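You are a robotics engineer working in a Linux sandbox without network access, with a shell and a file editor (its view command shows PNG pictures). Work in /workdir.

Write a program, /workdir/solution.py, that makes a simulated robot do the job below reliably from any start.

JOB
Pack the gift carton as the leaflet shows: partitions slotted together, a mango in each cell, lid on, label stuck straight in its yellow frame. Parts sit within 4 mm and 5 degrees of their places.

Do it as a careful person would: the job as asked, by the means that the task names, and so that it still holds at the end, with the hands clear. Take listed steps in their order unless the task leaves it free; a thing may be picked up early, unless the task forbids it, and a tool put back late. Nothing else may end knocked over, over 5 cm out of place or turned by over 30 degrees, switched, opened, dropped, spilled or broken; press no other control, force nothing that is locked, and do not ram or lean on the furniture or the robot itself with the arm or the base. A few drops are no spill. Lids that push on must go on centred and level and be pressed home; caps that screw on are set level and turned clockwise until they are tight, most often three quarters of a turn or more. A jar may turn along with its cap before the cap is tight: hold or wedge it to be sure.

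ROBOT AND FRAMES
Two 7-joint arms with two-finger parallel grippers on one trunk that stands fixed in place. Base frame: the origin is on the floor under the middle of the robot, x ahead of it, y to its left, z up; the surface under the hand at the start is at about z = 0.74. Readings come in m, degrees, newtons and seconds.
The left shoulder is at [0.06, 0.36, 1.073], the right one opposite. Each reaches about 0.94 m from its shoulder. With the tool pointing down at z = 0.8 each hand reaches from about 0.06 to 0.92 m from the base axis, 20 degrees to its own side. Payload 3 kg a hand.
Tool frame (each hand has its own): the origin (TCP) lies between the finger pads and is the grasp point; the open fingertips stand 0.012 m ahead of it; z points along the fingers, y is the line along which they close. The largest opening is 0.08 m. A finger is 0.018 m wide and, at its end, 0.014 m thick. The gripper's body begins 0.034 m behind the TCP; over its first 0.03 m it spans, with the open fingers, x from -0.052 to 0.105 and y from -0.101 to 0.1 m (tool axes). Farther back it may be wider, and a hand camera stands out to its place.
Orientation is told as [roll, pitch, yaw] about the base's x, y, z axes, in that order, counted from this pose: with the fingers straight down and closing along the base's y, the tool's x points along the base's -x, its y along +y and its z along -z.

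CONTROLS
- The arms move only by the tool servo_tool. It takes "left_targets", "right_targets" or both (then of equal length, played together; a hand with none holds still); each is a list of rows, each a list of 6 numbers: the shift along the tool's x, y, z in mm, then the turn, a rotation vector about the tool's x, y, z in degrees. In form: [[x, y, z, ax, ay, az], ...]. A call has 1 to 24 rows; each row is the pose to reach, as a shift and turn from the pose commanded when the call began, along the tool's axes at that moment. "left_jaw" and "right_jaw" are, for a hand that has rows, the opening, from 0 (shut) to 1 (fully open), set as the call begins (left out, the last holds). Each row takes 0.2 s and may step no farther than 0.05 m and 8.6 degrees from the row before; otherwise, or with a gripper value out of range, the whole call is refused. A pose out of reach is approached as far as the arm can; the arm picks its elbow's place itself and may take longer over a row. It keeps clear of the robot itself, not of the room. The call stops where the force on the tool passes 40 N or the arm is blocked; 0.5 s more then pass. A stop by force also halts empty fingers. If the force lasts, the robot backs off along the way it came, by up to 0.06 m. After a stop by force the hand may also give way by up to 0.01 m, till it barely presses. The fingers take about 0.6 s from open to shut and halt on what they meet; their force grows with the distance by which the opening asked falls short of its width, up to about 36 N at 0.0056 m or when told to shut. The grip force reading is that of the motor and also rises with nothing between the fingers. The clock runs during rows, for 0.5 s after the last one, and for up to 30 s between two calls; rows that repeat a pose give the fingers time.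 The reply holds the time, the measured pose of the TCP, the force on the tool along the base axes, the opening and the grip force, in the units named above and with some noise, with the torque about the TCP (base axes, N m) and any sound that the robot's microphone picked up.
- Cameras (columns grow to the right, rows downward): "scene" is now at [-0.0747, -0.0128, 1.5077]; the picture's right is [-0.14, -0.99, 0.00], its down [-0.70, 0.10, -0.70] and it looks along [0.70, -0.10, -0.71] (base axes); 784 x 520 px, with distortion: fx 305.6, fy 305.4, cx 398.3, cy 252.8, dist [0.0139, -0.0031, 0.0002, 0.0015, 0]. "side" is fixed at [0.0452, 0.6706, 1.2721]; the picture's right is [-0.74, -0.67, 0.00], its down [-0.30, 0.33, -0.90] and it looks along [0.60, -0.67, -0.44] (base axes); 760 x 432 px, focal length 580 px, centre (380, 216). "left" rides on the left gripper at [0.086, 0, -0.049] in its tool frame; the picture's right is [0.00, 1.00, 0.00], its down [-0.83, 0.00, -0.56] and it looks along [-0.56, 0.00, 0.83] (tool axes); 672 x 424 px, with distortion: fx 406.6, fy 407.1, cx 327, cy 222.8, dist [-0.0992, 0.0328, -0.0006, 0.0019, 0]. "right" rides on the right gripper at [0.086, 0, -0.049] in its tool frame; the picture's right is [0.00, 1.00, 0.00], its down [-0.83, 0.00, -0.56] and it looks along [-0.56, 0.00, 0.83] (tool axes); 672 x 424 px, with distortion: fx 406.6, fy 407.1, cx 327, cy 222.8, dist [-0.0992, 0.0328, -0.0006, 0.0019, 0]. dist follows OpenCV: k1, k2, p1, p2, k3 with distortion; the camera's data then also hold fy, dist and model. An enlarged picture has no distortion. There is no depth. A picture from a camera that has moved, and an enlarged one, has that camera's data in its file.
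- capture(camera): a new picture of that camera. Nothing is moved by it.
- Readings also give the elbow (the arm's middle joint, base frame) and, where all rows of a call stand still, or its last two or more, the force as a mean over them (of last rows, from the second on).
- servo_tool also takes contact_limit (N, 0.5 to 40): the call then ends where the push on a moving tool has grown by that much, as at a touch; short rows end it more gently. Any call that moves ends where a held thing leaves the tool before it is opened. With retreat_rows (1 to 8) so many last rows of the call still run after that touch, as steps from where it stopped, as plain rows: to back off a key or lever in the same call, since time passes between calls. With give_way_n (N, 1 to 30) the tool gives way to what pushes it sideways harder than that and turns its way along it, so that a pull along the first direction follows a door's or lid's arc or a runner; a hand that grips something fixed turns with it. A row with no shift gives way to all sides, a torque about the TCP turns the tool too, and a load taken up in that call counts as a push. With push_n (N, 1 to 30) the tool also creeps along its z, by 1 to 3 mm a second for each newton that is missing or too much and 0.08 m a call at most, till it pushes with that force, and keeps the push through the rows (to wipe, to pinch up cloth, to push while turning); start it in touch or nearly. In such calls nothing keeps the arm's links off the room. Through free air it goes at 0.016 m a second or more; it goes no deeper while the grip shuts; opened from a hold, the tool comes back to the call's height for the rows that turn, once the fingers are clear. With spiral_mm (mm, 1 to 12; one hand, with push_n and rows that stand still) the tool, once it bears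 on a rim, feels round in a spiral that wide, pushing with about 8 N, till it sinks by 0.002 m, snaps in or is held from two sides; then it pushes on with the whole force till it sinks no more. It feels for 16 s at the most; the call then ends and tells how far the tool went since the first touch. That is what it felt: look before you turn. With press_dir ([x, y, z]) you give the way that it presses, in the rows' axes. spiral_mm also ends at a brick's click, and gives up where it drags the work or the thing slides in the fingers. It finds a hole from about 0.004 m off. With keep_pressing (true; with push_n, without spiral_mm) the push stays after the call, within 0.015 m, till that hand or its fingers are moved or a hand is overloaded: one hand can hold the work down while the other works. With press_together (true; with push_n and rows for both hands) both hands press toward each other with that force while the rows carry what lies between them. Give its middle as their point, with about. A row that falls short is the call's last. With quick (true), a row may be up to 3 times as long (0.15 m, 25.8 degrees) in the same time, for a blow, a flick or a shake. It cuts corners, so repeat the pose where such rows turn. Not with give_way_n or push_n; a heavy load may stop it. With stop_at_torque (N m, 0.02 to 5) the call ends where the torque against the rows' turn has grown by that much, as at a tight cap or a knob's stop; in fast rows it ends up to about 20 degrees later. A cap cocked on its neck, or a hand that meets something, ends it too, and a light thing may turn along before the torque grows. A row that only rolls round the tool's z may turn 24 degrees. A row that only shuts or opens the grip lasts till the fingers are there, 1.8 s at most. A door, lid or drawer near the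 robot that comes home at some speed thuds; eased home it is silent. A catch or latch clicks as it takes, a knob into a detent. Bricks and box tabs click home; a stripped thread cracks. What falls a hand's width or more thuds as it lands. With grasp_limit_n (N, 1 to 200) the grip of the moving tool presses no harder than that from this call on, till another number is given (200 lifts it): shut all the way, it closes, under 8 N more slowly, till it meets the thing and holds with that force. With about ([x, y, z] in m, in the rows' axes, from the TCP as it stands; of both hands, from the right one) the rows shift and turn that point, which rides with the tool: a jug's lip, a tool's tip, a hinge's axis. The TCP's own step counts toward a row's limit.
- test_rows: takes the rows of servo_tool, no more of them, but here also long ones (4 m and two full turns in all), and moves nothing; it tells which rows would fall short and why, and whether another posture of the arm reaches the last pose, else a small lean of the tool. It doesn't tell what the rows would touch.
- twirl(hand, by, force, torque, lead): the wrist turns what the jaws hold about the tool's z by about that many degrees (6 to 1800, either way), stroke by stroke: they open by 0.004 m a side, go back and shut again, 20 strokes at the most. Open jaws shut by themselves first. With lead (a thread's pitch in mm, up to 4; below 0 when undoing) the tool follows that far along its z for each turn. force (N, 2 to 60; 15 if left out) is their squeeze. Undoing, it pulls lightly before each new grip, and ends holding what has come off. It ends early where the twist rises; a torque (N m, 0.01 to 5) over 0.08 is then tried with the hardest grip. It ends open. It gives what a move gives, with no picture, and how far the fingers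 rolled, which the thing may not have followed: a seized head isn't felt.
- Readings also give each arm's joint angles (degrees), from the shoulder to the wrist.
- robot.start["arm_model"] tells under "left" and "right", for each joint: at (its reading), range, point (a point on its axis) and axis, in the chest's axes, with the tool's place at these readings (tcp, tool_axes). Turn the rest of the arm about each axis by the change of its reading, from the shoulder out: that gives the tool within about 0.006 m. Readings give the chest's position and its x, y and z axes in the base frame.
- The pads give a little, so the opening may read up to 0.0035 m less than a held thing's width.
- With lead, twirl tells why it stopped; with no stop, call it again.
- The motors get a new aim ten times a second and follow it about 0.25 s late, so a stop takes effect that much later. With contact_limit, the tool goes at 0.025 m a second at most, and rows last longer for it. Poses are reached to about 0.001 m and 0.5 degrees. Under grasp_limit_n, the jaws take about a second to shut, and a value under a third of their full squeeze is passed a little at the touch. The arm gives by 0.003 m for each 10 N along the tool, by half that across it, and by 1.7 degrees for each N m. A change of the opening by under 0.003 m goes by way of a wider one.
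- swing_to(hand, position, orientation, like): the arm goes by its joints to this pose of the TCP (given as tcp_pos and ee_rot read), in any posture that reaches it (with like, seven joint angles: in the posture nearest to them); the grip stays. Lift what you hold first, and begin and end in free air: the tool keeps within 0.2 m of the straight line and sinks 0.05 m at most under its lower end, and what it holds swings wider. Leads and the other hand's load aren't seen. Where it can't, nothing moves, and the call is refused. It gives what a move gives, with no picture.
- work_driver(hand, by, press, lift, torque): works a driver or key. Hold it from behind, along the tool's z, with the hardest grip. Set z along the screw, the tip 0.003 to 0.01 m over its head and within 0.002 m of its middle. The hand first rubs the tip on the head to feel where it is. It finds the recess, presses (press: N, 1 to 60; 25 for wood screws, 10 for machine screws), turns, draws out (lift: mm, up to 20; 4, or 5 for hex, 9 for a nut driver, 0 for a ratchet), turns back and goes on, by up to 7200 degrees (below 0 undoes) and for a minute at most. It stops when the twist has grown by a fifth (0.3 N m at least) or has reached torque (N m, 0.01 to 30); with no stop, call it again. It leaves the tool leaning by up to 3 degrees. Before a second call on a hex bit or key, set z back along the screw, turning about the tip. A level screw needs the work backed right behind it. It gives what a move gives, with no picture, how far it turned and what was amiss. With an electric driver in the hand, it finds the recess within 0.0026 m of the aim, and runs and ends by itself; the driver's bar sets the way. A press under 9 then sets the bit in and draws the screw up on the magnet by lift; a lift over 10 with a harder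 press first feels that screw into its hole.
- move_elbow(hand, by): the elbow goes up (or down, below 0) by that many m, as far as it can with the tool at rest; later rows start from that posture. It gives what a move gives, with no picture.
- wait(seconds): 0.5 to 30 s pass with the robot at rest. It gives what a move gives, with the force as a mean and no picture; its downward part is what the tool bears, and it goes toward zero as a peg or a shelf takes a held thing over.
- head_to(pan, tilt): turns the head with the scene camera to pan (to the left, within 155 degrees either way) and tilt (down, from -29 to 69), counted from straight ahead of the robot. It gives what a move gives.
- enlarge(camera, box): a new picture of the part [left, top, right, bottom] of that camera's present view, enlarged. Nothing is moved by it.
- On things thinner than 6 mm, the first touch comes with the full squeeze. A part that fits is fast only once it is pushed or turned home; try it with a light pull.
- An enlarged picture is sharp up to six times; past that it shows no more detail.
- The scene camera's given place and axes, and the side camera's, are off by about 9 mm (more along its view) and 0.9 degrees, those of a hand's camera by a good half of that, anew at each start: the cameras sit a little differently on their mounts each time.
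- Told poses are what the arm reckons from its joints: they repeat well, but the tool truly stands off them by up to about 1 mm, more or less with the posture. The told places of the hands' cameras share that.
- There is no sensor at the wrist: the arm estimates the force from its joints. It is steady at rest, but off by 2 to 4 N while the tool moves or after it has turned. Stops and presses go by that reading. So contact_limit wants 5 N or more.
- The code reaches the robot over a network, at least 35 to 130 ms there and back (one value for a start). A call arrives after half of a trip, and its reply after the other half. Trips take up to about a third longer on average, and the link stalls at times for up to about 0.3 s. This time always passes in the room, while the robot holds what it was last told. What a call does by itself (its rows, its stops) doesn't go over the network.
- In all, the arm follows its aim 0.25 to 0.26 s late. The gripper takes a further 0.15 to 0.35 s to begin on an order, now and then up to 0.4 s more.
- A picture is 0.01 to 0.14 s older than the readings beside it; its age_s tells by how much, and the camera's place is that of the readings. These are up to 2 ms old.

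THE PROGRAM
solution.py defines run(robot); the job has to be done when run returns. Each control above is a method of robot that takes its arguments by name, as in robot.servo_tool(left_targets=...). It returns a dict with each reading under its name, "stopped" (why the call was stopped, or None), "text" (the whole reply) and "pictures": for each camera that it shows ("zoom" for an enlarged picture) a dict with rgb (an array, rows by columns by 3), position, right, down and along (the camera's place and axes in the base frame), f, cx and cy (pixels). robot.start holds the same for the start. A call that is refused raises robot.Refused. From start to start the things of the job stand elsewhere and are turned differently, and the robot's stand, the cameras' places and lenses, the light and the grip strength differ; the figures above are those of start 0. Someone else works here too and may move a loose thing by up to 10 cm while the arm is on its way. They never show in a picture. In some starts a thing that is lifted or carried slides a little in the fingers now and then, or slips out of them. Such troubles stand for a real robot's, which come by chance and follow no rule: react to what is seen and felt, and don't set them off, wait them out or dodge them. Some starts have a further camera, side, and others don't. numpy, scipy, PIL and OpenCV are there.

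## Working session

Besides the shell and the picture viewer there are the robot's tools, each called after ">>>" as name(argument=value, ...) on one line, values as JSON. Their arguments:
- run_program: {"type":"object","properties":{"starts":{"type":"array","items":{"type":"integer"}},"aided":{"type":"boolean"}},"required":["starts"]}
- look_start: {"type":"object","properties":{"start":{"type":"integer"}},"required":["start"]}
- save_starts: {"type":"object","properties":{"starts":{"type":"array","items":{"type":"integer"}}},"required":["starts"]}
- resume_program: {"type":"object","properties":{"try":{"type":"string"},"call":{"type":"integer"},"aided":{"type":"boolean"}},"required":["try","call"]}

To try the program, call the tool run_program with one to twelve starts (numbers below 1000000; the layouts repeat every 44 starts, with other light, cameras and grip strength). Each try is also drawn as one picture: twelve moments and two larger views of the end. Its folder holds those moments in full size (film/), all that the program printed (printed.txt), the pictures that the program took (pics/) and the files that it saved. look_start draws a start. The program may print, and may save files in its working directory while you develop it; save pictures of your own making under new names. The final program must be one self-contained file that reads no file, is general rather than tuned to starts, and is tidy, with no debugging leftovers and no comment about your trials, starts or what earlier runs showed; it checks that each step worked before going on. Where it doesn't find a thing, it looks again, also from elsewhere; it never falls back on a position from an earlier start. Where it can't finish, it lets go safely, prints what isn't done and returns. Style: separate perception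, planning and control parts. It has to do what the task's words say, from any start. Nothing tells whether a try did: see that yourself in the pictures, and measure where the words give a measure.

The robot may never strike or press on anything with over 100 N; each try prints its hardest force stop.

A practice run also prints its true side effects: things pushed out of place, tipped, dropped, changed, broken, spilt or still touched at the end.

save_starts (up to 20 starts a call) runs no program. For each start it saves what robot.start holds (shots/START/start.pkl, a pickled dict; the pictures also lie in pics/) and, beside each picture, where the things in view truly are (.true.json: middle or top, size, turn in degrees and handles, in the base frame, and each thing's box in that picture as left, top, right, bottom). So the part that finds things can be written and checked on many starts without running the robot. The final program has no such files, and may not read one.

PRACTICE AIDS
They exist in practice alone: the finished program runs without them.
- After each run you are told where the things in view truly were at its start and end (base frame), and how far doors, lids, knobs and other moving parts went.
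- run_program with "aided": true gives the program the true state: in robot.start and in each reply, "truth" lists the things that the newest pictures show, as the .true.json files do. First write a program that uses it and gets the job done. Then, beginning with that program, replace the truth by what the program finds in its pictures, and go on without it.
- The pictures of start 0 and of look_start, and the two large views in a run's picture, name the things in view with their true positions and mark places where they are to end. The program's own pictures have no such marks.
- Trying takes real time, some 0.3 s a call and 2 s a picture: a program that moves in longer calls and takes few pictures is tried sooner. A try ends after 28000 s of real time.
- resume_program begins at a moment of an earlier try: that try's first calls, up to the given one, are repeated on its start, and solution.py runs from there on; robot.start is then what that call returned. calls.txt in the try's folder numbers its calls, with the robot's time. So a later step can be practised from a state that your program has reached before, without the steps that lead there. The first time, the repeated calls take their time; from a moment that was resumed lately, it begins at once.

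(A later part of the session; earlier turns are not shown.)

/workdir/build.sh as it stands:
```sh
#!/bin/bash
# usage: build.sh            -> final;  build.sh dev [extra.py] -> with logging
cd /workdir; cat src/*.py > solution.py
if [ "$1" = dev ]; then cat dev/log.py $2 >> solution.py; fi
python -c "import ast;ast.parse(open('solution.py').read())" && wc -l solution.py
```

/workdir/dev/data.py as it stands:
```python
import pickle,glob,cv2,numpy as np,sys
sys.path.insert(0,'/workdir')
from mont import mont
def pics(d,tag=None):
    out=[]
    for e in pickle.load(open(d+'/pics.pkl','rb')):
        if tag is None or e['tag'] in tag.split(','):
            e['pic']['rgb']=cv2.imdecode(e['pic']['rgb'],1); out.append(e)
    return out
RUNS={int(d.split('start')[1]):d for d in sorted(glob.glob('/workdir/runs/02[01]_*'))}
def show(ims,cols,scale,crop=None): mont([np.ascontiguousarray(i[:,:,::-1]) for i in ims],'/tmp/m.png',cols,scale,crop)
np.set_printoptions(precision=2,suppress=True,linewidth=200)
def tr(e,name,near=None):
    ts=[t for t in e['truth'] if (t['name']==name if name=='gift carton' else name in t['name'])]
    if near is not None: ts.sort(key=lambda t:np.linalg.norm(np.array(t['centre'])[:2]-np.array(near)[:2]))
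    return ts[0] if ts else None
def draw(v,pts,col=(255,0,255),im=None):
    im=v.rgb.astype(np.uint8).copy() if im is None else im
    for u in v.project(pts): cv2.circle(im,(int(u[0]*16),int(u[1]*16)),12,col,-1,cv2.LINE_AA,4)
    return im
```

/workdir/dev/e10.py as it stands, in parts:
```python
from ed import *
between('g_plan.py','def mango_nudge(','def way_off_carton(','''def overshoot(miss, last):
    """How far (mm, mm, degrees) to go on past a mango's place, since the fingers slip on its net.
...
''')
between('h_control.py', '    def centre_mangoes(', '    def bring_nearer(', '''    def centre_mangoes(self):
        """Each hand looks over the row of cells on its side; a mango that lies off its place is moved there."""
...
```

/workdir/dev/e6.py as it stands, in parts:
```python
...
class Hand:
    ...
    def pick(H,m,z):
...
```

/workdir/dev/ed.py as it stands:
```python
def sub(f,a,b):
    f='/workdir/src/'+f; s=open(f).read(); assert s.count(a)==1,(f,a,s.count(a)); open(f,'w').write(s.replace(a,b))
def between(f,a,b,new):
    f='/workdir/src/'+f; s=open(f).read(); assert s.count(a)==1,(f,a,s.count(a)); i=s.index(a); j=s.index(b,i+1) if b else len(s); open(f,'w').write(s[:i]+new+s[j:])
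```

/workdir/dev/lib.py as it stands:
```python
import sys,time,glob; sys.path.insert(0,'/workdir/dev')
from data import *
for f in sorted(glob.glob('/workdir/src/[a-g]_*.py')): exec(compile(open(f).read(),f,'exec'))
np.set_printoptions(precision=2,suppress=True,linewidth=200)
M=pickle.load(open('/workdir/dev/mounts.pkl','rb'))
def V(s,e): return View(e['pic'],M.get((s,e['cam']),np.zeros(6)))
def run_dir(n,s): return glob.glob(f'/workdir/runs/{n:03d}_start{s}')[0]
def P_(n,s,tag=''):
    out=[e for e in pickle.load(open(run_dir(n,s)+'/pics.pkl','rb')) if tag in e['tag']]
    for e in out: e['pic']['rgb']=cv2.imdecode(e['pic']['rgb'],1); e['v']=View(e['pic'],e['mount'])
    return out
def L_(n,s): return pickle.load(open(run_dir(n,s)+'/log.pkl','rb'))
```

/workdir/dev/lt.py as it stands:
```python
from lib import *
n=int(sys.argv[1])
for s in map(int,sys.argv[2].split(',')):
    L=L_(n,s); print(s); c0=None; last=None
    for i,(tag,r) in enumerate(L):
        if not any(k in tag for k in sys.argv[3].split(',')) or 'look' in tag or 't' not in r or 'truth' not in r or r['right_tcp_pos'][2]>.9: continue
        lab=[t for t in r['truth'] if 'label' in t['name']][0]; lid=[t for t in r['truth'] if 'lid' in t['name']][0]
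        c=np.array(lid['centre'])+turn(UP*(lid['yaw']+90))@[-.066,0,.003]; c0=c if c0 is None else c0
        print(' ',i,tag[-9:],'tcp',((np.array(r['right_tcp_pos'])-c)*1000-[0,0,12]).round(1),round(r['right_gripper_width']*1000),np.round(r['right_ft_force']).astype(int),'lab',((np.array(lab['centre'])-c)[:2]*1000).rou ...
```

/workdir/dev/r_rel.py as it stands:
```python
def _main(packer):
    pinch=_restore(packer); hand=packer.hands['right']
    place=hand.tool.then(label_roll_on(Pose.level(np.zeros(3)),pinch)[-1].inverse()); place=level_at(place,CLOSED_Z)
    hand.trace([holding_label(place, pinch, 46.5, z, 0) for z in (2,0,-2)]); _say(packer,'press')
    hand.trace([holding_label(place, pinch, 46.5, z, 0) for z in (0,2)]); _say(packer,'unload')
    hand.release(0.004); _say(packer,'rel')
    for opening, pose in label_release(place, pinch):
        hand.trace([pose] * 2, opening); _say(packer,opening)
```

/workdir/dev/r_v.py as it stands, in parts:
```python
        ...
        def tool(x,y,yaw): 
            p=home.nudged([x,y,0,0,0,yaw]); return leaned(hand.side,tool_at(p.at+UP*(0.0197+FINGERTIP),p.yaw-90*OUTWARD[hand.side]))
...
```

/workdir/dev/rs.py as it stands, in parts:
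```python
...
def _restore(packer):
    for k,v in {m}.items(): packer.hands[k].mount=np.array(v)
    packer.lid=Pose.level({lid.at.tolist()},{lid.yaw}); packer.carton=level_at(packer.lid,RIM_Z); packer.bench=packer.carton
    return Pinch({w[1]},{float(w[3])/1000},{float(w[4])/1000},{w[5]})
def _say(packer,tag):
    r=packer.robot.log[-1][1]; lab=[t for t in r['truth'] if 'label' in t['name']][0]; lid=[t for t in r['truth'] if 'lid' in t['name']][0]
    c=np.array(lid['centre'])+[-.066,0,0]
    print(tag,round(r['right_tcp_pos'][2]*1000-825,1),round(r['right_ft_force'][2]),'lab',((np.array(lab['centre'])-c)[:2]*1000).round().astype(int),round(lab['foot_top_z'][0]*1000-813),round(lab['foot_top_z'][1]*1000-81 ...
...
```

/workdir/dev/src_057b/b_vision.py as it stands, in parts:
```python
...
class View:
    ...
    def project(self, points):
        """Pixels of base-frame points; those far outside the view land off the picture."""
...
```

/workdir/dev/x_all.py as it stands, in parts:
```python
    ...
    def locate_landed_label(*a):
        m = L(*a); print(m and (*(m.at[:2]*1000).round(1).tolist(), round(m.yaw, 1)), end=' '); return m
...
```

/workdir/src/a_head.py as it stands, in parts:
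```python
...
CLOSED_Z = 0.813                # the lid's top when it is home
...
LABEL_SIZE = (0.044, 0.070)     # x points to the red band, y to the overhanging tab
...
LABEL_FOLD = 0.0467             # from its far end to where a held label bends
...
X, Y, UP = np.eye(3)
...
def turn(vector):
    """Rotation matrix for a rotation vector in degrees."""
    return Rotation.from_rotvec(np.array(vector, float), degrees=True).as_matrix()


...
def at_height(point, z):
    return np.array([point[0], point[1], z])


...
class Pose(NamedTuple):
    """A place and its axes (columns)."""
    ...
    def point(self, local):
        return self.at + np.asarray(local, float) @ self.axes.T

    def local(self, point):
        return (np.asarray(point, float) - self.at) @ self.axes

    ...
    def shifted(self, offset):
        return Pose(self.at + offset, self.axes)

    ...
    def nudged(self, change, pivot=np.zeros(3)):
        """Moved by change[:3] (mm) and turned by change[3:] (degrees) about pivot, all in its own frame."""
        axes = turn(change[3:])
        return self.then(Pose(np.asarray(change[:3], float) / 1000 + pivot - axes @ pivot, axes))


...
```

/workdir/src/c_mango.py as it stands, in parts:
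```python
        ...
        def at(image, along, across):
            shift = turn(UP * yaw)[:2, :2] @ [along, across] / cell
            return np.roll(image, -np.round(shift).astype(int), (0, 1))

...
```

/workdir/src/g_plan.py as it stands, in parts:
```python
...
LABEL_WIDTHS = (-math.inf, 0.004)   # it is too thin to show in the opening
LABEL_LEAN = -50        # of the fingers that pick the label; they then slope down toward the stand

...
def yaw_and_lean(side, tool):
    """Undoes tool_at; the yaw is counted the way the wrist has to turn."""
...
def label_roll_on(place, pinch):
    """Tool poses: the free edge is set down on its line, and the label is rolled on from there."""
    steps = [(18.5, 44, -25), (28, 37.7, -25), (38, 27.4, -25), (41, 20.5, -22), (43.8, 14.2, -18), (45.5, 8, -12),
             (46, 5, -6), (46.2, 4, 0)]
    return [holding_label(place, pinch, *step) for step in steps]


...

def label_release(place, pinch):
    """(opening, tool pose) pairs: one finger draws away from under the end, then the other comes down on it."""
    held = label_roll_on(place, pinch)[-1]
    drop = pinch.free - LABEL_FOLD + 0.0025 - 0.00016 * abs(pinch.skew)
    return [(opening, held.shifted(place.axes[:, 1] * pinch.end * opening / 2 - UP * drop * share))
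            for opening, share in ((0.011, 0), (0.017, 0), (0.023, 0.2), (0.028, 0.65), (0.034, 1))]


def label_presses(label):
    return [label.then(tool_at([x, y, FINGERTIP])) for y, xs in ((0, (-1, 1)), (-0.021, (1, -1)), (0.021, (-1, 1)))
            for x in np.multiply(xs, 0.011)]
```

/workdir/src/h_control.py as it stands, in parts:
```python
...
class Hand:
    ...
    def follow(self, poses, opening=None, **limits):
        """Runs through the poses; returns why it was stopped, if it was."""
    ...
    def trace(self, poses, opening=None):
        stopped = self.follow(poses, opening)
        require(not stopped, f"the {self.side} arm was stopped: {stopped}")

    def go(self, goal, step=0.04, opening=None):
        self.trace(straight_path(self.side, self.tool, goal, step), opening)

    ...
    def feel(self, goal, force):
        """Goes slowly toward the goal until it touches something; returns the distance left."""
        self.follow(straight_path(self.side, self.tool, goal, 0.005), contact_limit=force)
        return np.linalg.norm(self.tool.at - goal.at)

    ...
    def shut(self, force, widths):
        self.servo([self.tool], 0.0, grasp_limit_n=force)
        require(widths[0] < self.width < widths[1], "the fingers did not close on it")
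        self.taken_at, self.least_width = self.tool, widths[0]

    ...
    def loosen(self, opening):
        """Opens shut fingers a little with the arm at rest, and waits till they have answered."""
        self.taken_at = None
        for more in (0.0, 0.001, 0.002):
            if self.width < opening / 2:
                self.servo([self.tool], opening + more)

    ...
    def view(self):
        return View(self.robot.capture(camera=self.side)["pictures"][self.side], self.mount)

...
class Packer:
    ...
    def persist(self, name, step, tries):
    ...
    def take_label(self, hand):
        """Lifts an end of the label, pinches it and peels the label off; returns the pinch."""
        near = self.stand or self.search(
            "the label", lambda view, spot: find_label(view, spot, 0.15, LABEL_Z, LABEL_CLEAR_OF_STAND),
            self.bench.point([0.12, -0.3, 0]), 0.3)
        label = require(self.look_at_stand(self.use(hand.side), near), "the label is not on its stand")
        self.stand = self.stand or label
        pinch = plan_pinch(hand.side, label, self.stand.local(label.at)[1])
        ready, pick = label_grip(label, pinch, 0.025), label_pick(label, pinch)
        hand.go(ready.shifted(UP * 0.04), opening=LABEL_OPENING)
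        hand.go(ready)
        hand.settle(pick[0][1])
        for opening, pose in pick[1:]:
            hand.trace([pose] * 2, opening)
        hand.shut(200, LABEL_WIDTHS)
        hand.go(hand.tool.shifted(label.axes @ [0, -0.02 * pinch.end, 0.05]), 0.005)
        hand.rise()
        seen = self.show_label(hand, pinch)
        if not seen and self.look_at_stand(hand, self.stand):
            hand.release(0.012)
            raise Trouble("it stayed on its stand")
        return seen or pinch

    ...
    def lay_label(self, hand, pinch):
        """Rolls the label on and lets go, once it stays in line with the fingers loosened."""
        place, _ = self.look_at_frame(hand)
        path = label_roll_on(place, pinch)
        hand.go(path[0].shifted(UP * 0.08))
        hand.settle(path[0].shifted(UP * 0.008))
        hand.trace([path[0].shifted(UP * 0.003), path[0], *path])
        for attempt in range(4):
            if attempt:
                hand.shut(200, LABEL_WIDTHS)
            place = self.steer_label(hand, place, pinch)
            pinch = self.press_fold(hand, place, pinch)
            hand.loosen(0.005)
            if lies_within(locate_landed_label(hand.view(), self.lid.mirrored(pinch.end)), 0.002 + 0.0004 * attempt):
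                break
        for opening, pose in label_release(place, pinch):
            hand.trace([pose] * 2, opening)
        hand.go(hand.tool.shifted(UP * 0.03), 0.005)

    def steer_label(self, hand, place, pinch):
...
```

View /tmp/m.png

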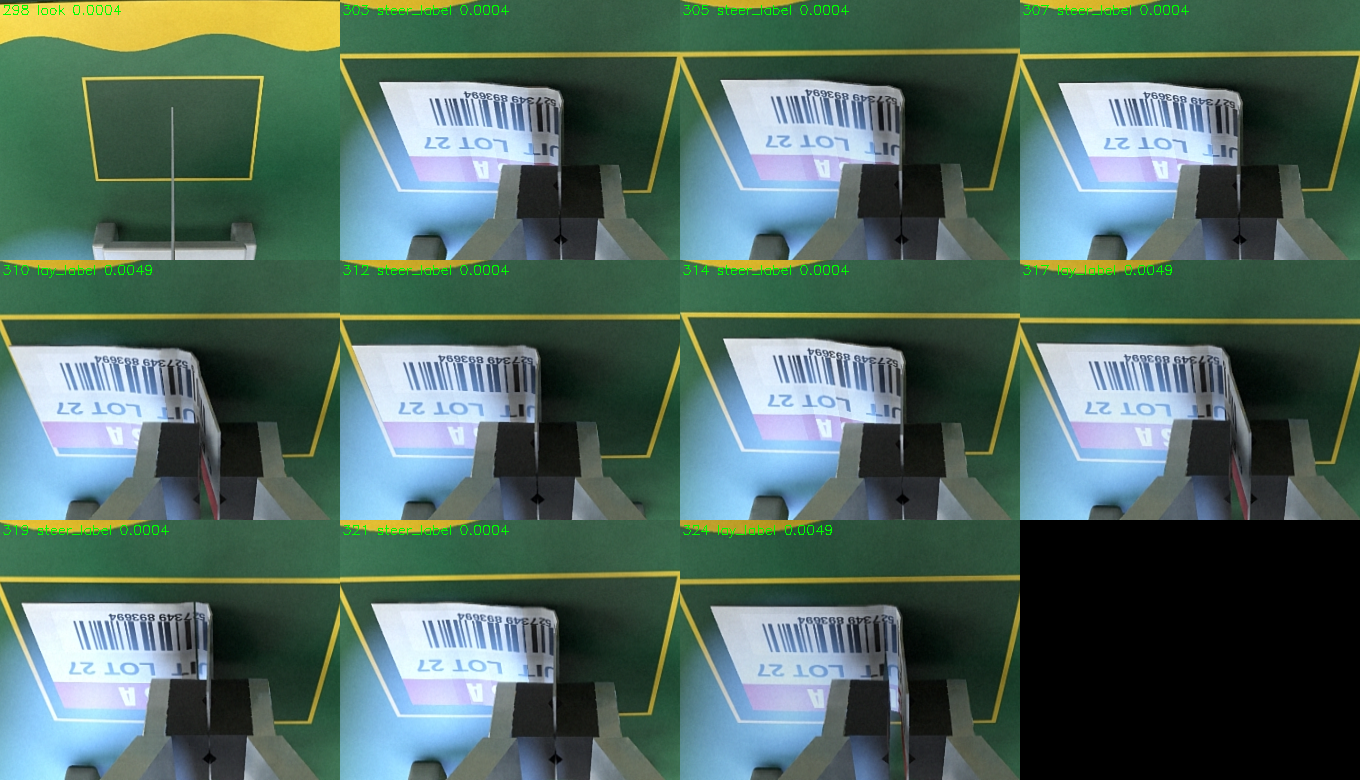

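```bash
cd /workdir/dev; python lt.py 61 154,164,167,169 lay_label | cut -c1-130; grep -n "def locate_landed_label" -A32 ../src/e_lid.py; ls r_rel.py r_rel2.py; cat r_rel2.py; cat rs.py
```

```text
154
  302 settle/go tcp [-6.4 -8.4 59.6] 0 [1 0 0] lab [ -2 -22] 8 72 t 67 0 lid [0 0 0] 0
  303 settle/go tcp [-5.1 -8.5 59.4] 0 [ 0  0 -1] lab [ -1 -22] 8 72 t 67 -1 lid [0 0 0] 0
  304 lay_label tcp [-6.  10.8 13.8] 0 [ 2  0 -2] lab [ -2 -12] 0 26 t 6 0 lid [ 1 -1  0] 0
  306 eer_label tcp [-6.2 10.3 13.6] 0 [ 2  1 -2] lab [ -2 -12] 0 26 t 6 0 lid [2 0 0] 0
  308 eer_label tcp [-6.4 10.6 13.7] 0 [ 0 -1 -2] lab [ -2 -12] 0 26 t 6 0 lid [3 1 0] 0
  310 eer_label tcp [-4.2 12.4 11.3] 0 [ 2  1 -2] lab [  1 -10] 1 26 t 2 1 lid [3 1 2] 1
  312 eer_label tcp [-4.5 12.5 13.1] 0 [ 1 -1 -2] lab [  1 -10] 0 27 t 7 1 lid [2 0 1] 0
  314 fold/feel tcp [-4.2 12.6 10.9] 0 [1 1 1] lab [  1 -10] 0 24 t 1 0 lid [2 0 0] 0
  315 el/loosen tcp [-4.3 12.7 11. ] 5 [1 1 2] lab [ 1 -8] 0 25 t 1 3 lid [2 0 0] 0
  317 abel/shut tcp [-4.2 14.2 11.1] 0 [0 2 2] lab [ 1 -9] 0 25 t 1 1 lid [ 2 -1  0] 0
  319 eer_label tcp [-3.9 12.8 13.6] 0 [0 2 0] lab [  0 -10] 0 27 t 7 -3 lid [ 0 -2  0] 0
  321 eer_label tcp [-4.9 12.  13.8] 0 [1 2 0] lab [  0 -11] 0 27 t 7 -1 lid [ 1 -2  0] 0
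  323 fold/feel tcp [-5.6 12.  10.8] 0 [0 0 1] lab [  0 -11] 0 24 t 1 -1 lid [ 1 -2  0] 0
  324 el/loosen tcp [-5.6 10.  10.8] 5 [-1 -1  1] lab [  0 -11] 0 24 t 1 -1 lid [1 0 0] 0
  326 lay_label tcp [-5.3 15.7 13.2] 11 [-1 -1  0] lab [ 0 -7] 0 27 t 12 -1 lid [1 0 0] 0
  327 lay_label tcp [-4.7 18.8 13.6] 17 [ 1 -2  0] lab [ 0 -3] 0 28 t 28 -2 lid [1 0 0] 0
  328 lay_label tcp [-4.3 21.4 11.5] 23 [-1 -1  1] lab [ 1 -1] 0 16 t 12 -1 lid [0 0 0] 0
  329 lay_label tcp [-3.9 24.   7.3] 28 [0 0 2] lab [0 1] 0 1 t 0 -1 lid [0 0 0] 0
  330 lay_label tcp [-4.6 27.1  3.3] 34 [-1 -1  2] lab [0 1] 0 1 t 0 -1 lid [0 0 0] 0
  331 _label/go tcp [-4.6 27.1 33.1] 34 [0 0 0] lab [0 1] 0 1 t 0 -1 lid [0 0 0] 0
164
  281 settle/go tcp [ 0.5 -9.8 56.3] 0 [ 1  2 -2] lab [ -1 -22] 8 72 t 67 0 lid [0 0 0] 0
  282 settle/go tcp [ 0.6 -9.7 56.5] 0 [ 1  3 -2] lab [ -1 -22] 8 72 t 67 0 lid [0 0 0] 0
  283 lay_label tcp [-0.2 10.8  9.4] 0 [ 1  3 -2] lab [ -2 -12] 0 26 t 3 0 lid [ 1 -1  1] 0
  285 eer_label tcp [ 0.8 10.5 10.1] 0 [-1  2 -2] lab [ -1 -12] 0 26 t 3 -1 lid [1 0 0] 0
  287 fold/feel tcp [-0.  10.6  8. ] 0 [ 0 -1  1] lab [ -2 -11] 0 24 t 0 -1 lid [2 0 0] 0
  288 el/loosen tcp [ 0.9 10.7  8. ] 5 [0 0 0] lab [ -1 -11] 0 24 t 0 -1 lid [1 0 0] 0
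  290 abel/shut tcp [ 0.7 10.7  8. ] 0 [0 0 0] lab [ -1 -12] 0 24 t 0 -1 lid [1 0 0] 0
  292 eer_label tcp [ 0.8 11.   8.5] 0 [-5 -2  1] lab [ -2 -12] 0 25 t 3 -1 lid [2 0 1] 0
  294 eer_label tcp [ 4.2 12.3 10.5] 0 [-1 -1  1] lab [  2 -10] 0 26 t 6 -1 lid [2 0 0] 0
  296 fold/feel tcp [ 4.3 11.8  7.9] 0 [0 0 0] lab [  2 -11] 0 24 t 0 -1 lid [2 1 0] 0
  297 el/loosen tcp [ 4.3 11.8  7.8] 5 [0 0 1] lab [ 2 -9] 0 24 t 0 -1 lid [2 1 0] 0
  299 abel/shut tcp [ 4.1 13.9  7.8] 0 [-1  0  0] lab [ 2 -9] 0 24 t 0 0 lid [ 2 -1  0] 0
  301 eer_label tcp [ 1.6 11.1  9.2] 0 [1 2 0] lab [  0 -12] 0 26 t 5 0 lid [ 2 -1  1] 0
  303 fold/feel tcp [ 1.4 11.4  7.6] 0 [-1  0  1] lab [ -1 -12] 0 24 t 0 0 lid [ 2 -1  0] 0
  304 el/loosen tcp [ 1.3 11.3  7.6] 5 [0 0 1] lab [ -1 -10] 0 24 t 0 0 lid [ 2 -1  0] 0
  306 lay_label tcp [ 1.8 15.6 10.1] 11 [ 0 -1 -1] lab [ 0 -6] 0 28 t 15 0 lid [2 0 0] 0
  307 lay_label tcp [ 2.3 18.1 10. ] 17 [ 0 -2 -2] lab [ 0 -4] 0 26 t 23 0 lid [1 1 0] 0
  308 lay_label tcp [ 2.8 21.   8.3] 23 [ 0 -2 -1] lab [ 0 -1] 0 16 t 13 0 lid [1 1 0] 0
  309 lay_label tcp [ 3.3 22.7  5. ] 28 [ 0 -1  0] lab [0 1] 0 1 t 0 0 lid [1 1 0] 0
  310 lay_label tcp [ 2.  25.8  1.1] 34 [ 0 -2 -1] lab [0 1] 0 1 t 0 0 lid [1 1 0] 0
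  311 _label/go tcp [ 2.  26.1 31.1] 34 [ 0  0 -2] lab [0 1] 0 1 t 0 0 lid [1 1 0] 0
167
  290 settle/go tcp [ 1.  -8.7 57.9] 0 [-2 -1  3] lab [  0 -21] 8 74 t 67 0 lid [0 0 0] 0
  291 settle/go tcp [ 1.2 -8.7 59. ] 0 [0 0 4] lab [  0 -22] 10 75 t 66 0 lid [0 0 0] 0
  292 lay_label tcp [-0.1 11.2 11.1] 0 [-3 -1  3] lab [ -1 -12] 0 26 t 6 0 lid [ 1 -1  0] 0
  294 fold/feel tcp [ 0.1 11.5  8.6] 0 [-1 -1  4] lab [ -1 -12] 0 24 t 0 0 lid [ 1 -1  0] 0
  295 el/loosen tcp [-0.1 10.2  8.4] 5 [ 0  0 -1] lab [ -1 -11] 0 24 t 0 0 lid [ 1 -1  0] 0
  297 lay_label tcp [ 0.  17.8 12.2] 11 [0 1 1] lab [-1 -6] 0 28 t 19 0 lid [ 1 -1  0] 0
  298 lay_label tcp [-0.3 17.  12.2] 17 [1 1 1] lab [-1 -5] 0 28 t 28 0 lid [1 1 0] 0
  299 lay_label tcp [ 0.2 20.3 10. ] 23 [0 1 0] lab [-1 -2] 0 17 t 13 0 lid [1 1 0] 0
  300 lay_label tcp [-0.6 23.2  5.1] 28 [-1  0  1] lab [-1  0] 0 1 t 1 0 lid [1 1 0] 0
  301 lay_label tcp [ 0.7 26.4  1.6] 34 [0 0 2] lab [-1  0] 0 1 t 1 0 lid [1 1 0] 0
  302 _label/go tcp [ 0.1 26.  31.8] 34 [ 1 -2  0] lab [-1  0] 0 1 t 1 0 lid [1 1 0] 0
169
  274 settle/go tcp [-4.1 -8.8 56.8] 0 [4 4 1] lab [ -2 -21] 8 72 t 66 0 lid [0 0 0] 0
  275 settle/go tcp [-4.2 -8.9 57.4] 0 [4 3 1] lab [ -2 -21] 9 73 t 66 0 lid [0 0 0] 0
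  276 lay_label tcp [-3.9 11.3 10.7] 0 [4 4 1] lab [ -1 -12] 0 27 t 7 0 lid [0 0 0] 0
  278 eer_label tcp [-4.3 12.3 11.7] 0 [4 4 0] lab [ -2 -11] 0 28 t 9 -1 lid [ 2 -1  0] 0
  280 eer_label tcp [-4.  12.1 10.1] 0 [2 2 0] lab [ -2 -11] 0 26 t 5 -1 lid [3 0 0] 0
  282 eer_label tcp [-0.4 12.2 10.4] 0 [5 4 0] lab [  2 -11] 0 27 t 8 -1 lid [3 0 1] 0
  284 fold/feel tcp [-0.8 12.1  8. ] 0 [2 0 2] lab [  2 -11] 0 24 t 0 -1 lid [3 0 0] 0
  285 el/loosen tcp [-0.9 12.1  7.9] 5 [2 0 1] lab [  2 -10] 0 24 t 0 -1 lid [3 0 0] 0
  287 lay_label tcp [-0.9 17.3 10.4] 11 [0 0 0] lab [ 2 -6] 0 27 t 14 -1 lid [2 0 0] 0
  288 lay_label tcp [-0.7 20.5 11.7] 17 [-1  0  1] lab [ 2 -3] 0 24 t 19 -1 lid [2 0 0] 0
  289 lay_label tcp [-0.8 22.8  8.8] 23 [ 1 -2  1] lab [2 0] 0 1 t 0 -1 lid [2 0 0] 0
  290 lay_label tcp [-0.7 26.6  5.2] 28 [ 0 -1  0] lab [2 0] 0 1 t 0 -1 lid [2 0 0] 0
  291 lay_label tcp [-0.5 29.3  2.3] 34 [-1 -2  0] lab [2 0] 0 1 t 0 -1 lid [2 0 0] 0
  292 _label/go tcp [-0.7 28.3 31.9] 34 [-1 -2  1] lab [2 0] 0 1 t 0 -1 lid [2 0 0] 0
80:def locate_landed_label(view, lid):
81-    """The pose, relative to its place, of a label whose free end is down on the lid; None if unclear."""
82-    lid, support = fit_pose([view], FRAME.only(FRAME.points[:, 1] < 0), lid, ON_LEVEL, (24, 12, 6, 3))
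83-    place = lid.then(Pose.level([FRAME_OFFSET, 0, 0.0005]))
84-    white = np.minimum(view.red, view.rgb[..., BLUE])
85-    ends = [place.then(Pose.level([-0.006, -LABEL_SIZE[1] / 2, 0], yaw)) for yaw in np.arange(-6, 6.1, 0.5)]
86-    (y, clear), end = max(((step_up(white, end, view, 0.026), end) for end in ends), key=lambda fit: fit[0][1])
87-    side = end.then(Pose.level([0.006 - LABEL_SIZE[0] / 2, y + 0.004, 0], -90))
88-    x, side_clear = step_up(white, side, view, 0.005)
89-    label = end.then(Pose.level([0.006 + x, y + LABEL_SIZE[1] / 2, 0]))
90-    return place.inverse().then(label) if support > 0.4 and min(clear, side_clear) > 2 else None
r_rel.py
r_rel2.py
def _main(packer):
    _restore(packer)
    def lay2(hand, place, pinch):
        print('pinch', np.round([pinch.free * 1000, pinch.aside * 1000, pinch.skew], 1))
        def meas(tag):
            m = locate_landed_label(hand.view(), packer.lid); print(tag, (hand.tool.at*1000).round(1), m and ((m.at[:2]*1000).round(1), round(m.yaw, 1))); return m
        path = label_roll_on(place, pinch)
        hand.go(path[0].shifted(UP * 0.08)); hand.settle(path[0].shifted(UP * 0.008))
        hand.trace([path[0].shifted(UP * 0.003), path[0], *path]); meas('landed')
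        for d in [(0,0,0),(0,2,0),(0,4,0),(0,2,0),(0,0,0),(0,-3,0),(0,0,0),(2,0,0),(-2,0,0),(0,0,0),(0,0,3),(0,0,-3),(0,0,0)]:
            hand.trace([label_roll_on(place.nudged([d[0],d[1],0,0,0,d[2]]), pinch)[-1]]); meas(d)
        hand.taken_at = None
        hand.servo([hand.tool] * 2, 0.004); meas('open')
        t = hand.tool
        hand.trace([t.shifted(Y * .002)]); meas('+2')
        hand.trace([t.shifted(X * .002)]); meas('x+2')
        for opening, pose in label_release(place, pinch)[1:]:
            hand.trace([pose] * 2, opening); meas(opening)
        hand.go(hand.tool.shifted(UP * 0.03), 0.005)
    packer.lay_label = lay2
    packer.persist("label", packer.stick_label, 1)
# python rs.py RUN START body.py : state of a dev run at its label step -> solution.py
from lib import *
import subprocess
n,s=int(sys.argv[1]),int(sys.argv[2]); P=P_(n,s)
m={e['cam']:e['mount'].tolist() for e in P}
e=[e for e in P if 'lay_label/look_at_frame' in e['tag']][0]
lid=follow_closed_lid(e['v'],lid_seat(Pose(*e['carton'])))
txt=open(run_dir(n,s)+'/printed.txt').read(); w=txt[txt.index('pinch'):].split(']')[0].replace('[',' ').split()
open('/tmp/x.py','w').write(f"""
def _restore(packer):
    for k,v in {m}.items(): packer.hands[k].mount=np.array(v)
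    packer.lid=Pose.level({lid.at.tolist()},{lid.yaw}); packer.carton=level_at(packer.lid,RIM_Z); packer.bench=packer.carton
    return Pinch({w[1]},{float(w[3])/1000},{float(w[4])/1000},{w[5]})
def _say(packer,tag):
    r=packer.robot.log[-1][1]; lab=[t for t in r['truth'] if 'label' in t['name']][0]; lid=[t for t in r['truth'] if 'lid' in t['name']][0]
    c=np.array(lid['centre'])+[-.066,0,0]
    print(tag,round(r['right_tcp_pos'][2]*1000-825,1),round(r['right_ft_force'][2]),'lab',((np.array(lab['centre'])-c)[:2]*1000).round().astype(int),round(lab['foot_top_z'][0]*1000-813),round(lab['foot_top_z'][1]*1000-813),'t',lab['tilt'],lab['yaw'],'lid',(np.array(lid['centre'])*1000).round().astype(int))
"""+open(sys.argv[3]).read())
print([ (e['call'],e['tag'][-20:]) for e in P if 'lay_label' in e['tag']])
subprocess.run(['/workdir/build.sh','dev','/tmp/x.py'])
```

```bash
cd /workdir/dev; cat r_drag.py | head -30; cat > r_prs.py <<'EOF'
def _main(packer):
    pinch=_restore(packer); hand=packer.hands['right']; t=hand.tool
    def m(tag):
        k=locate_landed_label(hand.view(), packer.lid); _say(packer,(tag,k and (*(k.at[:2]*1000).round(1).tolist(),round(k.yaw,1))))
    m('start')
    hand.feel(t.shifted(-UP*.016),8); m('down')
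    hand.go(hand.tool.shifted(UP*.004),.005); m('up')
    hand.shut(200,LABEL_WIDTHS); m('shut'); t=hand.tool
    for d in (Y*.002,Y*.004,0*Y,-Y*.003,0*Y,X*.003,0*X):
        hand.trace([t.shifted(d)]); m(d*1000)
EOF
python rs.py 61 168 r_prs.py
```

```text
def _main(packer):
    _restore(packer)
    hand = packer.hands['right']
    def meas(tag):
        place, label = packer.look_at_frame(hand)
        off = place.inverse().then(label); print(tag, (off.at[:2] * 1000).round(1), round(off.yaw, 1), 'lid', (packer.lid.at[:2]*1000).round(1)); return place, label
    def force(): return packer.robot.wait(seconds=0.5)['right_ft_force'][2]
    place, label = meas('released')
    # height of the lid, felt beside the label
    t = place.then(tool_at([0.0, -0.06, FINGERTIP]))
    hand.travel(t.shifted(UP * 0.01), opening=0.0); f0 = force()
    hand.feel(t.shifted(-UP * 0.004), 5); z = hand.tool.at[2]; f = force(); print('touch', round(z, 4), round(t.at[2], 4), f0, f)
    z0 = z + (f - f0) * 0.0003
    # A: push its end
    t = lifted(label.then(tool_at([0, -0.035 - 0.014 - 0.004, 0])), z0 - 0.0004)
    hand.go(t.shifted(UP * 0.003)); hand.go(t); print('f', force() - f0)
    hand.go(t.shifted(Y * 0.007), 0.001); hand.go(hand.tool.shifted(UP * 0.01))
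    place, label = meas('pushed by its end')
    # B: drag by its top, lightly
    for depth in (0.0002, 0.0008, 0.002):
        t = lifted(label.then(tool_at([0, 0, 0])), z0 - depth)
        hand.travel(t.shifted(UP * 0.004)); f0 = force(); hand.go(t, 0.002); print('f', force() - f0)
        hand.go(t.shifted(Y * 0.003), 0.001); hand.go(hand.tool.shifted(UP * 0.01))
        place, label = meas(f'dragged {depth}')
2069 solution.py
[(298, 'k_at_frame/look/view'), (303, 'bel/steer_label/view'), (305, 'bel/steer_label/view'), (307, 'bel/steer_label/view'), (310, 'label/lay_label/view'), (312, 'bel/steer_label/view'), (314, 'bel/steer_label/view'), (317, 'label/lay_label/view'), (319, 'bel/steer_label/view'), (321, 'bel/steer_label/view'), (324, 'label/lay_label/view')]
```

>>> resume_program(try="061_start168", call=324, aided=true)

```text
start 168: the program crashed; ended at 474 s after 1 calls; force stops 0; side effects: carton label is still touched; picture: runs/062_start168/film.png
truly, at the start (base frame, m): two-slot partition middle [0.645, 0.205, 0.774], turned 0.0 degrees; one-slot partition middle [0.645, 0.24, 0.774], turned 0.0 degrees; one-slot partition middle [0.645, 0.275, 0.774], turned 0.0 degrees; gift mango middle [0.535, 0.345, 0.773], turned 2.0 degrees; gift mango middle [0.536, 0.444, 0.773], turned 175.0 degrees; gift mango middle [0.65, 0.352, 0.772], turned -4.0 degrees; gift mango middle [0.653, 0.435, 0.773], turned 1.0 degrees; gift mango middle [0.771, 0.354, 0.773], turned -178.0 degrees; gift mango middle [0.77, 0.435, 0.773], turned -4.0 degrees; carton lid middle [0.631, -0.346, 0.774], turned -87.0 degrees; class label middle [0.797, -0.26, 0.808], turned -90.0 degrees; gift carton middle [0.645, 0.04, 0.779], turned -90.0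 degrees; gift carton board middle [0.645, 0.04, 0.774], turned -90.0 degrees; folded orange t-shirt middle [0.644, 0.657, 0.769], turned -89.0 degrees; gift carton leaflet middle [0.937, 0.051, 0.873], turned -90.0 degrees; folded orange t-shirt middle [0.638, 0.663, 0.75], turned -91.0 degrees
truly, at the end (base frame, m): two-slot partition middle [0.645, 0.047, 0.778], turned 0.0 degrees; one-slot partition middle [0.686, 0.046, 0.778], turned -90.0 degrees; one-slot partition middle [0.603, 0.047, 0.778], turned -90.0 degrees; gift mango middle [0.728, -0.013, 0.777], turned -92.0 degrees; gift mango middle [0.727, 0.107, 0.776], turned 95.0 degrees; gift mango middle [0.644, -0.012, 0.776], turned -90.0 degrees; gift mango middle [0.646, 0.104, 0.777], turned -92.0 degrees; gift mango middle [0.559, 0.105, 0.777], turned -89.0 degrees; gift mango middle [0.562, -0.013, 0.777], turned -92.0 degrees; carton lid middle [0.644, 0.048, 0.81], turned -90.0 degrees; class label middle [0.578, 0.037, 0.825], turned -91.0 degrees; gift carton middle [0.645, 0.046, 0.779], turned -90.0 degrees; gift carton board middle [0.645, 0.04, 0.774], turned -90.0 degrees; gift carton leaflet middle [0.937, 0.051, 0.873], turned -90.0 degrees; folded orange t-shirt middle [0.644, 0.657, 0.769], turned -89.0 degrees; folded orange t-shirt middle [0.638, 0.663, 0.75], turned -91.0 degrees
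Traceback (most recent call last):
  File "solution.py", line 2047, in run
    try: _main(spy.packer)
         ~~~~~^^^^^^^^^^^^
  File "solution.py", line 2064, in _main
    m('start')
    ~^^^^^^^^^
  File "solution.py", line 2063, in m
    k=locate_landed_label(hand.view(), packer.lid); _say(packer,(tag,k and (*(k.at[:2]*1000).round(1).tolist(),round(k.yaw,1))))
                                                    ~~~~^^^^^^^^^^^^^^^^^^^^^^^^^^^^^^^^^^^^^^^^^^^^^^^^^^^^^^^^^^^^^^^^^^^^^^^^
  File "solution.py", line 2059, in _say
    print(tag,round(r['right_tcp_pos'][2]*1000-825,1),round(r['right_ft_force'][2]),'lab',((np.array(lab['centre'])-c)[:2]*1000).round().astype(int),round(lab['foot_top_z'][0]*1000-813),round(lab['foot_top_z'][1]*1000-813),'t',lab['tilt'],lab['yaw'],'lid',(np.array(lid['centre'])*1000).round().astype(int))
                    ~^^^^^^^^^^^^^^^^^
KeyError: 'right_tcp_pos'
```

```bash
cd /workdir/dev; sed -i "s/r=packer.robot.log\[-1\]\[1\]; lab/r=dict([r for t,r in packer.robot.log if 'right_tcp_pos' in r][-1],truth=packer.robot.log[-1][1]['truth']); lab/" rs.py; python rs.py 61 168 r_prs.py >/dev/null
```

```text
(no output)
```

>>> resume_program(try="061_start168", call=324, aided=true)

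```text
start 168: the program ran to its end; ended at 486 s after 21 calls; force stops 0; side effects: carton label is still touched; picture: runs/063_start168/film.png
truly, at the start (base frame, m): two-slot partition middle [0.645, 0.205, 0.774], turned 0.0 degrees; one-slot partition middle [0.645, 0.24, 0.774], turned 0.0 degrees; one-slot partition middle [0.645, 0.275, 0.774], turned 0.0 degrees; gift mango middle [0.535, 0.345, 0.773], turned 2.0 degrees; gift mango middle [0.536, 0.444, 0.773], turned 175.0 degrees; gift mango middle [0.65, 0.352, 0.772], turned -4.0 degrees; gift mango middle [0.653, 0.435, 0.773], turned 1.0 degrees; gift mango middle [0.771, 0.354, 0.773], turned -178.0 degrees; gift mango middle [0.77, 0.435, 0.773], turned -4.0 degrees; carton lid middle [0.631, -0.346, 0.774], turned -87.0 degrees; class label middle [0.797, -0.26, 0.808], turned -90.0 degrees; gift carton middle [0.645, 0.04, 0.779], turned -90.0 degrees; gift carton board middle [0.645, 0.04, 0.774], turned -90.0 degrees; folded orange t-shirt middle [0.644, 0.657, 0.769], turned -89.0 degrees; gift carton leaflet middle [0.937, 0.051, 0.873], turned -90.0 degrees; folded orange t-shirt middle [0.638, 0.663, 0.75], turned -91.0 degrees
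truly, at the end (base frame, m): carton lid middle [0.644, 0.047, 0.81], turned -90.0 degrees; class label middle [0.578, 0.036, 0.827], turned -90.0 degrees; gift carton middle [0.645, 0.046, 0.779], turned -90.0 degrees; gift carton board middle [0.645, 0.04, 0.774], turned -90.0 degrees; gift carton leaflet middle [0.937, 0.051, 0.873], turned -90.0 degrees; folded orange t-shirt middle [0.644, 0.657, 0.769], turned -89.0 degrees; folded orange t-shirt middle [0.638, 0.663, 0.75], turned -91.0 degrees
('start', (-0.3, -0.2, 0.5)) 9.9 0 lab [  0 -11] 0 24 t 1 -91.0 lid [644  48 810]
('down', (0.4, -0.4, -1.5)) 6.6 1 lab [  0 -10] 0 24 t 2 -91.0 lid [645  47 811]
('up', (1.2, -3.0, -2.5)) 10.1 -1 lab [  0 -11] 0 28 t 9 -91.0 lid [645  47 810]
('shut', (1.5, 0.2, -2.5)) 10.0 -1 lab [  0 -11] 0 28 t 8 -90.0 lid [645  47 810]
(array([0., 2., 0.]), (1.5, 0.3, -2.0)) 9.8 -1 lab [  0 -11] 0 28 t 7 -90.0 lid [645  48 810]
(array([0., 4., 0.]), (0.4, 4.6, -2.0)) 11.0 -1 lab [-1 -7] 0 29 t 10 -90.0 lid [645  48 810]
(array([0., 0., 0.]), (1.3, 1.0, -2.0)) 9.7 -2 lab [  0 -10] 0 28 t 7 -90.0 lid [645  46 810]
(array([-0., -3., -0.]), (1.6, -0.9, -1.0)) 9.6 -2 lab [  1 -12] 0 28 t 7 -90.0 lid [644  45 810]
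(array([0., 0., 0.]), (0.6, 0.6, -1.0)) 10.8 -2 lab [  0 -10] 0 29 t 10 -90.0 lid [644  47 810]
(array([3., 0., 0.]), (3.5, -0.6, -2.0)) 9.3 0 lab [  2 -11] 0 28 t 6 -90.0 lid [646  47 810]
(array([0., 0., 0.]), (1.1, 0.4, -1.0)) 10.6 0 lab [  0 -11] 0 29 t 10 -90.0 lid [644  47 810]
```

```bash
cd /workdir/dev; cat > r_prs.py <<'EOF'
def _main(packer):
    pinch=_restore(packer); hand=packer.hands['right']; t=hand.tool
    def m(tag):
        k=locate_landed_label(hand.view(), packer.lid); _say(packer,(tag,k and (*(k.at[:2]*1000).round(1).tolist(),round(k.yaw,1))))
    m('start'); fold=at_height(t.at+Y*.002,CLOSED_Z)
    for o in (.011,.017,.022):
        w=t.shifted(-Y*(o-.005)/2); hand.trace([w]*2,o); m(o)
    def lean(a): R=turn(X*a); return Pose(fold+R@(w.at-fold),R@w.axes)
    hand.trace([lean(a) for a in (4,8)]); m('8')
    print(hand.follow([lean(a) for a in np.arange(9,22,1)],contact_limit=6),yaw_and_lean('right',hand.tool)); m('pressed'); print(packer.robot.wait(seconds=.5)['right_ft_force'])
    hand.go(w); m('back')
    for d in (Y*.003,Y*.006,Y*.009,Y*.012,Y*.016,Y*.02,Y*.025):
        hand.trace([w.shifted(d+UP*.002)]); m(d*1000)
EOF
python rs.py 61 168 r_prs.py >/dev/null
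```

```text
(no output)
```

>>> resume_program(try="061_start168", call=324, aided=true)

```text
start 168: the program ran to its end; ended at 493 s after 28 calls; force stops 0; side effects: none; picture: runs/064_start168/film.png
truly, at the start (base frame, m): two-slot partition middle [0.645, 0.205, 0.774], turned 0.0 degrees; one-slot partition middle [0.645, 0.24, 0.774], turned 0.0 degrees; one-slot partition middle [0.645, 0.275, 0.774], turned 0.0 degrees; gift mango middle [0.535, 0.345, 0.773], turned 2.0 degrees; gift mango middle [0.536, 0.444, 0.773], turned 175.0 degrees; gift mango middle [0.65, 0.352, 0.772], turned -4.0 degrees; gift mango middle [0.653, 0.435, 0.773], turned 1.0 degrees; gift mango middle [0.771, 0.354, 0.773], turned -178.0 degrees; gift mango middle [0.77, 0.435, 0.773], turned -4.0 degrees; carton lid middle [0.631, -0.346, 0.774], turned -87.0 degrees; class label middle [0.797, -0.26, 0.808], turned -90.0 degrees; gift carton middle [0.645, 0.04, 0.779], turned -90.0 degrees; gift carton board middle [0.645, 0.04, 0.774], turned -90.0 degrees; folded orange t-shirt middle [0.644, 0.657, 0.769], turned -89.0 degrees; gift carton leaflet middle [0.937, 0.051, 0.873], turned -90.0 degrees; folded orange t-shirt middle [0.638, 0.663, 0.75], turned -91.0 degrees
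truly, at the end (base frame, m): carton lid middle [0.644, 0.046, 0.81], turned -90.0 degrees; class label middle [0.579, 0.046, 0.813], turned -91.0 degrees; gift carton middle [0.645, 0.046, 0.779], turned -90.0 degrees; gift carton board middle [0.645, 0.04, 0.774], turned -90.0 degrees; gift carton leaflet middle [0.937, 0.051, 0.873], turned -90.0 degrees; folded orange t-shirt middle [0.644, 0.657, 0.769], turned -89.0 degrees; folded orange t-shirt middle [0.638, 0.663, 0.75], turned -91.0 degrees
('start', (-0.3, -0.2, 0.5)) 9.9 0 lab [  0 -11] 0 24 t 1 -91.0 lid [644  48 810]
(0.011, (0.6, -0.1, -1.0)) 9.7 -1 lab [  0 -11] 0 24 t 1 -91.0 lid [644  48 810]
(0.017, (0.4, -0.1, -1.0)) 9.6 -1 lab [  0 -11] 0 24 t 0 -91.0 lid [645  48 810]
(0.022, (0.4, -0.1, -1.0)) 9.5 -1 lab [  0 -11] 0 24 t 0 -91.0 lid [645  48 810]
('8', (0.1, -0.1, -1.0)) 8.8 0 lab [  0 -12] 0 25 t 2 -91.0 lid [644  47 810]
stopped in row 11 (right hand): the force on the tool changed by as much as was asked; the commanded pose now lies on the row's line, as far along as the tool got (-1.4875088026315098, array([17.43446225, -5.12732681,  0.        ]))
('pressed', (0.4, -0.2, -1.5)) 8.8 2 lab [  0 -12] 0 24 t 0 -91.0 lid [644  45 810]
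[-1.0, 0.1, 2.8]
('back', (0.4, -0.2, -1.5)) 11.3 7 lab [ 0 -8] 0 23 t 0 -91.0 lid [644  45 810]
(array([0., 3., 0.]), (-0.2, -0.2, 0.0)) 11.1 6 lab [ 0 -8] 0 23 t 0 -91.0 lid [644  45 810]
(array([0., 6., 0.]), (-0.6, -0.2, 0.5)) 9.1 0 lab [ 0 -8] 0 23 t 0 -91.0 lid [644  45 810]
(array([0., 9., 0.]), (-0.3, -0.3, -0.0)) 11.7 0 lab [ 0 -8] 0 23 t 0 -91.0 lid [644  45 810]
(array([ 0., 12.,  0.]), (-0.2, -0.3, 0.0)) 11.6 1 lab [ 0 -8] 0 23 t 0 -91.0 lid [644  45 810]
(array([ 0., 16.,  0.]), (-0.2, -0.3, 0.0)) 11.9 1 lab [ 0 -8] 0 23 t 0 -91.0 lid [644  45 810]
(array([ 0., 20.,  0.]), (0.1, -0.3, -0.5)) 12.3 1 lab [ 0 -7] 0 23 t 0 -91.0 lid [644  45 810]
(array([ 0., 25.,  0.]), (0.1, -0.3, -0.5)) 11.6 0 lab [1 0] 0 1 t 0 -91.0 lid [644  46 810]
```

```bash
cd /workdir/dev; cat > e11.py <<'EOF'
from ed import *
between('g_plan.py','def label_release(','def label_presses(','''def label_spread(place, pinch, tool):
    """(opening, tool pose) pairs: the finger on the glue stays, the other moves out over the label's flat part."""
    return [(opening, tool.shifted(place.axes[:, 1] * pinch.end * (LABEL_PLAY - opening) / 2))
            for opening in (0.011, 0.017, 0.022)]


def label_tack(place, pinch, tool):
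    """Tool poses that lean about the label's fold, so that the outer finger comes down on the flat part."""
    fold = tool.local(place.point(Y * pinch.end * (LABEL_FOLD - LABEL_SIZE[1] / 2)))
    hinge = pinch.end * place.axes[:, 0] @ tool.axes
    return [tool.nudged([0, 0, 0, *(hinge * angle)], fold) for angle in (3, 6, *range(8, 23))]


def label_release(place, pinch):
    """(opening, tool pose) pairs: one finger draws away from under the end, then the other comes down on it."""
    held = label_roll_on(place, pinch)[-1]
    drop = pinch.free - LABEL_FOLD + 0.0025 - 0.00016 * abs(pinch.skew)
    steps = ((0.022, 0, 0), (0.022, 0.006, 0.1), (0.022, 0.011, 0.2), (0.028, 0.014, 0.65), (0.034, 0.017, 1))
    return [(opening, held.shifted(place.axes[:, 1] * pinch.end * aside - UP * drop * share))
            for opening, aside, share in steps]


''')
sub('g_plan.py','''LABEL_LEAN =''','''LABEL_PLAY = 0.005      # an opening that frees the label's end but still fences it in
LABEL_LEAN =''')
sub('h_control.py','''        """Rolls the label on and lets go, once it stays in line with the fingers loosened."""''','''        """Rolls the label on; once it stays in line between loosened fingers, tacks it down and lets go."""''')
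sub('h_control.py','hand.loosen(0.005)','hand.loosen(LABEL_PLAY)')
sub('h_control.py','''                break
        for opening, pose in label_release(place, pinch):
            hand.trace([pose] * 2, opening)
''','''                break
        hand.step_through(label_spread(place, pinch, hand.tool))
        upright = hand.tool
        hand.follow(label_tack(place, pinch, upright), contact_limit=8)
        hand.go(upright)
        hand.step_through(label_release(place, pinch))
''')
sub('h_control.py','''        for opening, pose in pick[1:]:
            hand.trace([pose] * 2, opening)
''','''        hand.step_through(pick[1:])
''')
sub('h_control.py','''    def go(self, goal, step=0.04''','''    def step_through(self, steps):
        """Takes up each (opening, tool pose) in turn."""
        for opening, pose in steps:
            self.trace([pose] * 2, opening)

    def go(self, goal, step=0.04''')
EOF
python e11.py; cat > r_lay.py <<'EOF'
def _main(packer):
    pinch=_restore(packer); hand=packer.hands['right']
    packer.take_label=lambda hand: pinch
    global locate_landed_label
    L=locate_landed_label
    def locate_landed_label(*a):
        m = L(*a); print(m and (*(m.at[:2]*1000).round(1).tolist(), round(m.yaw, 1)), end=' '); return m
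    packer.persist('label',packer.stick_label,1)
EOF
python rs.py 61 168 r_lay.py; grep -n "^29[0-9]" ../runs/061_start168/calls.txt | cut -c1-100; python - <<'EOF'
from lib import *
# leaflet, as a hand camera saw it
ims=[]
for s in (164,167):
    P=P_(61,s); c=np.array([0.935,-0.06,0.873]); best=None
    for e in P:
        p=e['v'].project(c+np.array([[0,.1,.09],[0,-.1,.09],[0,.1,-.09],[0,-.1,-.09]]))
        if (p>0).all() and (p[:,0]<672).all() and (p[:,1]<424).all():
            a=cv2.contourArea(cv2.convexHull(p.astype(np.float32)))
            if not best or a>best[0]: best=(a,e)
    if best: ims.append(best[1]['pic']['rgb'])
print(len(ims))
im=cv2.imread('/workdir/start0/pics/000_scene.png'); print(im.shape)
if ims: show(ims,2,1)
EOF
ls /workdir /workdir/shots | head -40
```

```text
2089 solution.py
[(298, 'k_at_frame/look/view'), (303, 'bel/steer_label/view'), (305, 'bel/steer_label/view'), (307, 'bel/steer_label/view'), (310, 'label/lay_label/view'), (312, 'bel/steer_label/view'), (314, 'bel/steer_label/view'), (317, 'label/lay_label/view'), (319, 'bel/steer_label/view'), (321, 'bel/steer_label/view'), (324, 'label/lay_label/view')]
290:290 436.8 s servo_tool
291:291 440.4 s servo_tool
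292:292 443.7 s servo_tool
293:293 443.8 s capture
294:294 447.0 s servo_tool
295:295 447.8 s swing_to
296:296 450.2 s servo_tool
297:297 451.2 s servo_tool
298:298 451.2 s capture
299:299 453.5 s servo_tool
0
(520, 784, 3)
/workdir:
build.sh
dev
last.sh
mont.py
pics
runs
shots
solution.py
src
start0

/workdir/shots:
0
1
10
11
12
13
14
15
16
17
18
19
2
20
21
22
23
24
25
26
27
28
29
3
30
31
32
```

```bash
cd /workdir/dev; ls ../pics | head; python - <<'EOF'
from lib import *
ims=[]
for s in (163,164,165,166,167,170):
    P=P_(61,s); L=L_(61,s); 
    T=[t for _,r in L if 'truth' in r for t in r['truth'] if 'leaflet' in t['name']]
    if not T: continue
    c=np.array(T[0]['centre']); best=None
    for e in P:
        p=e['v'].project(c+np.array([[-.02,.0,-.06]]))[0]
        if 40<p[0]<630 and 30<p[1]<400:
            a=1/np.linalg.norm(e['v'].camera.at-c)
            if not best or a>best[0]: best=(a,e)
    if best: ims.append(best[1]['pic']['rgb'])
print(len(ims),T[:1])
im=cv2.imread('/workdir/start0/pics/000_scene.png')[...,::-1]
im2=cv2.imread('/workdir/start0/pics/000_side.png')[...,::-1]
show([cv2.resize(im[60:290,200:560],(672,424),interpolation=cv2.INTER_CUBIC),cv2.resize(im2,(672,424))]+ims[:2],2,1)
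EOF
```

```text
6 [{'name': 'gift carton leaflet', 'centre': [0.943, -0.082, 0.873], 'size': [0.42, 0.193, 0.265], 'yaw': -90.0, 'tilt': 0, 'foot_top_z': [0.74, 1.005]}]
```

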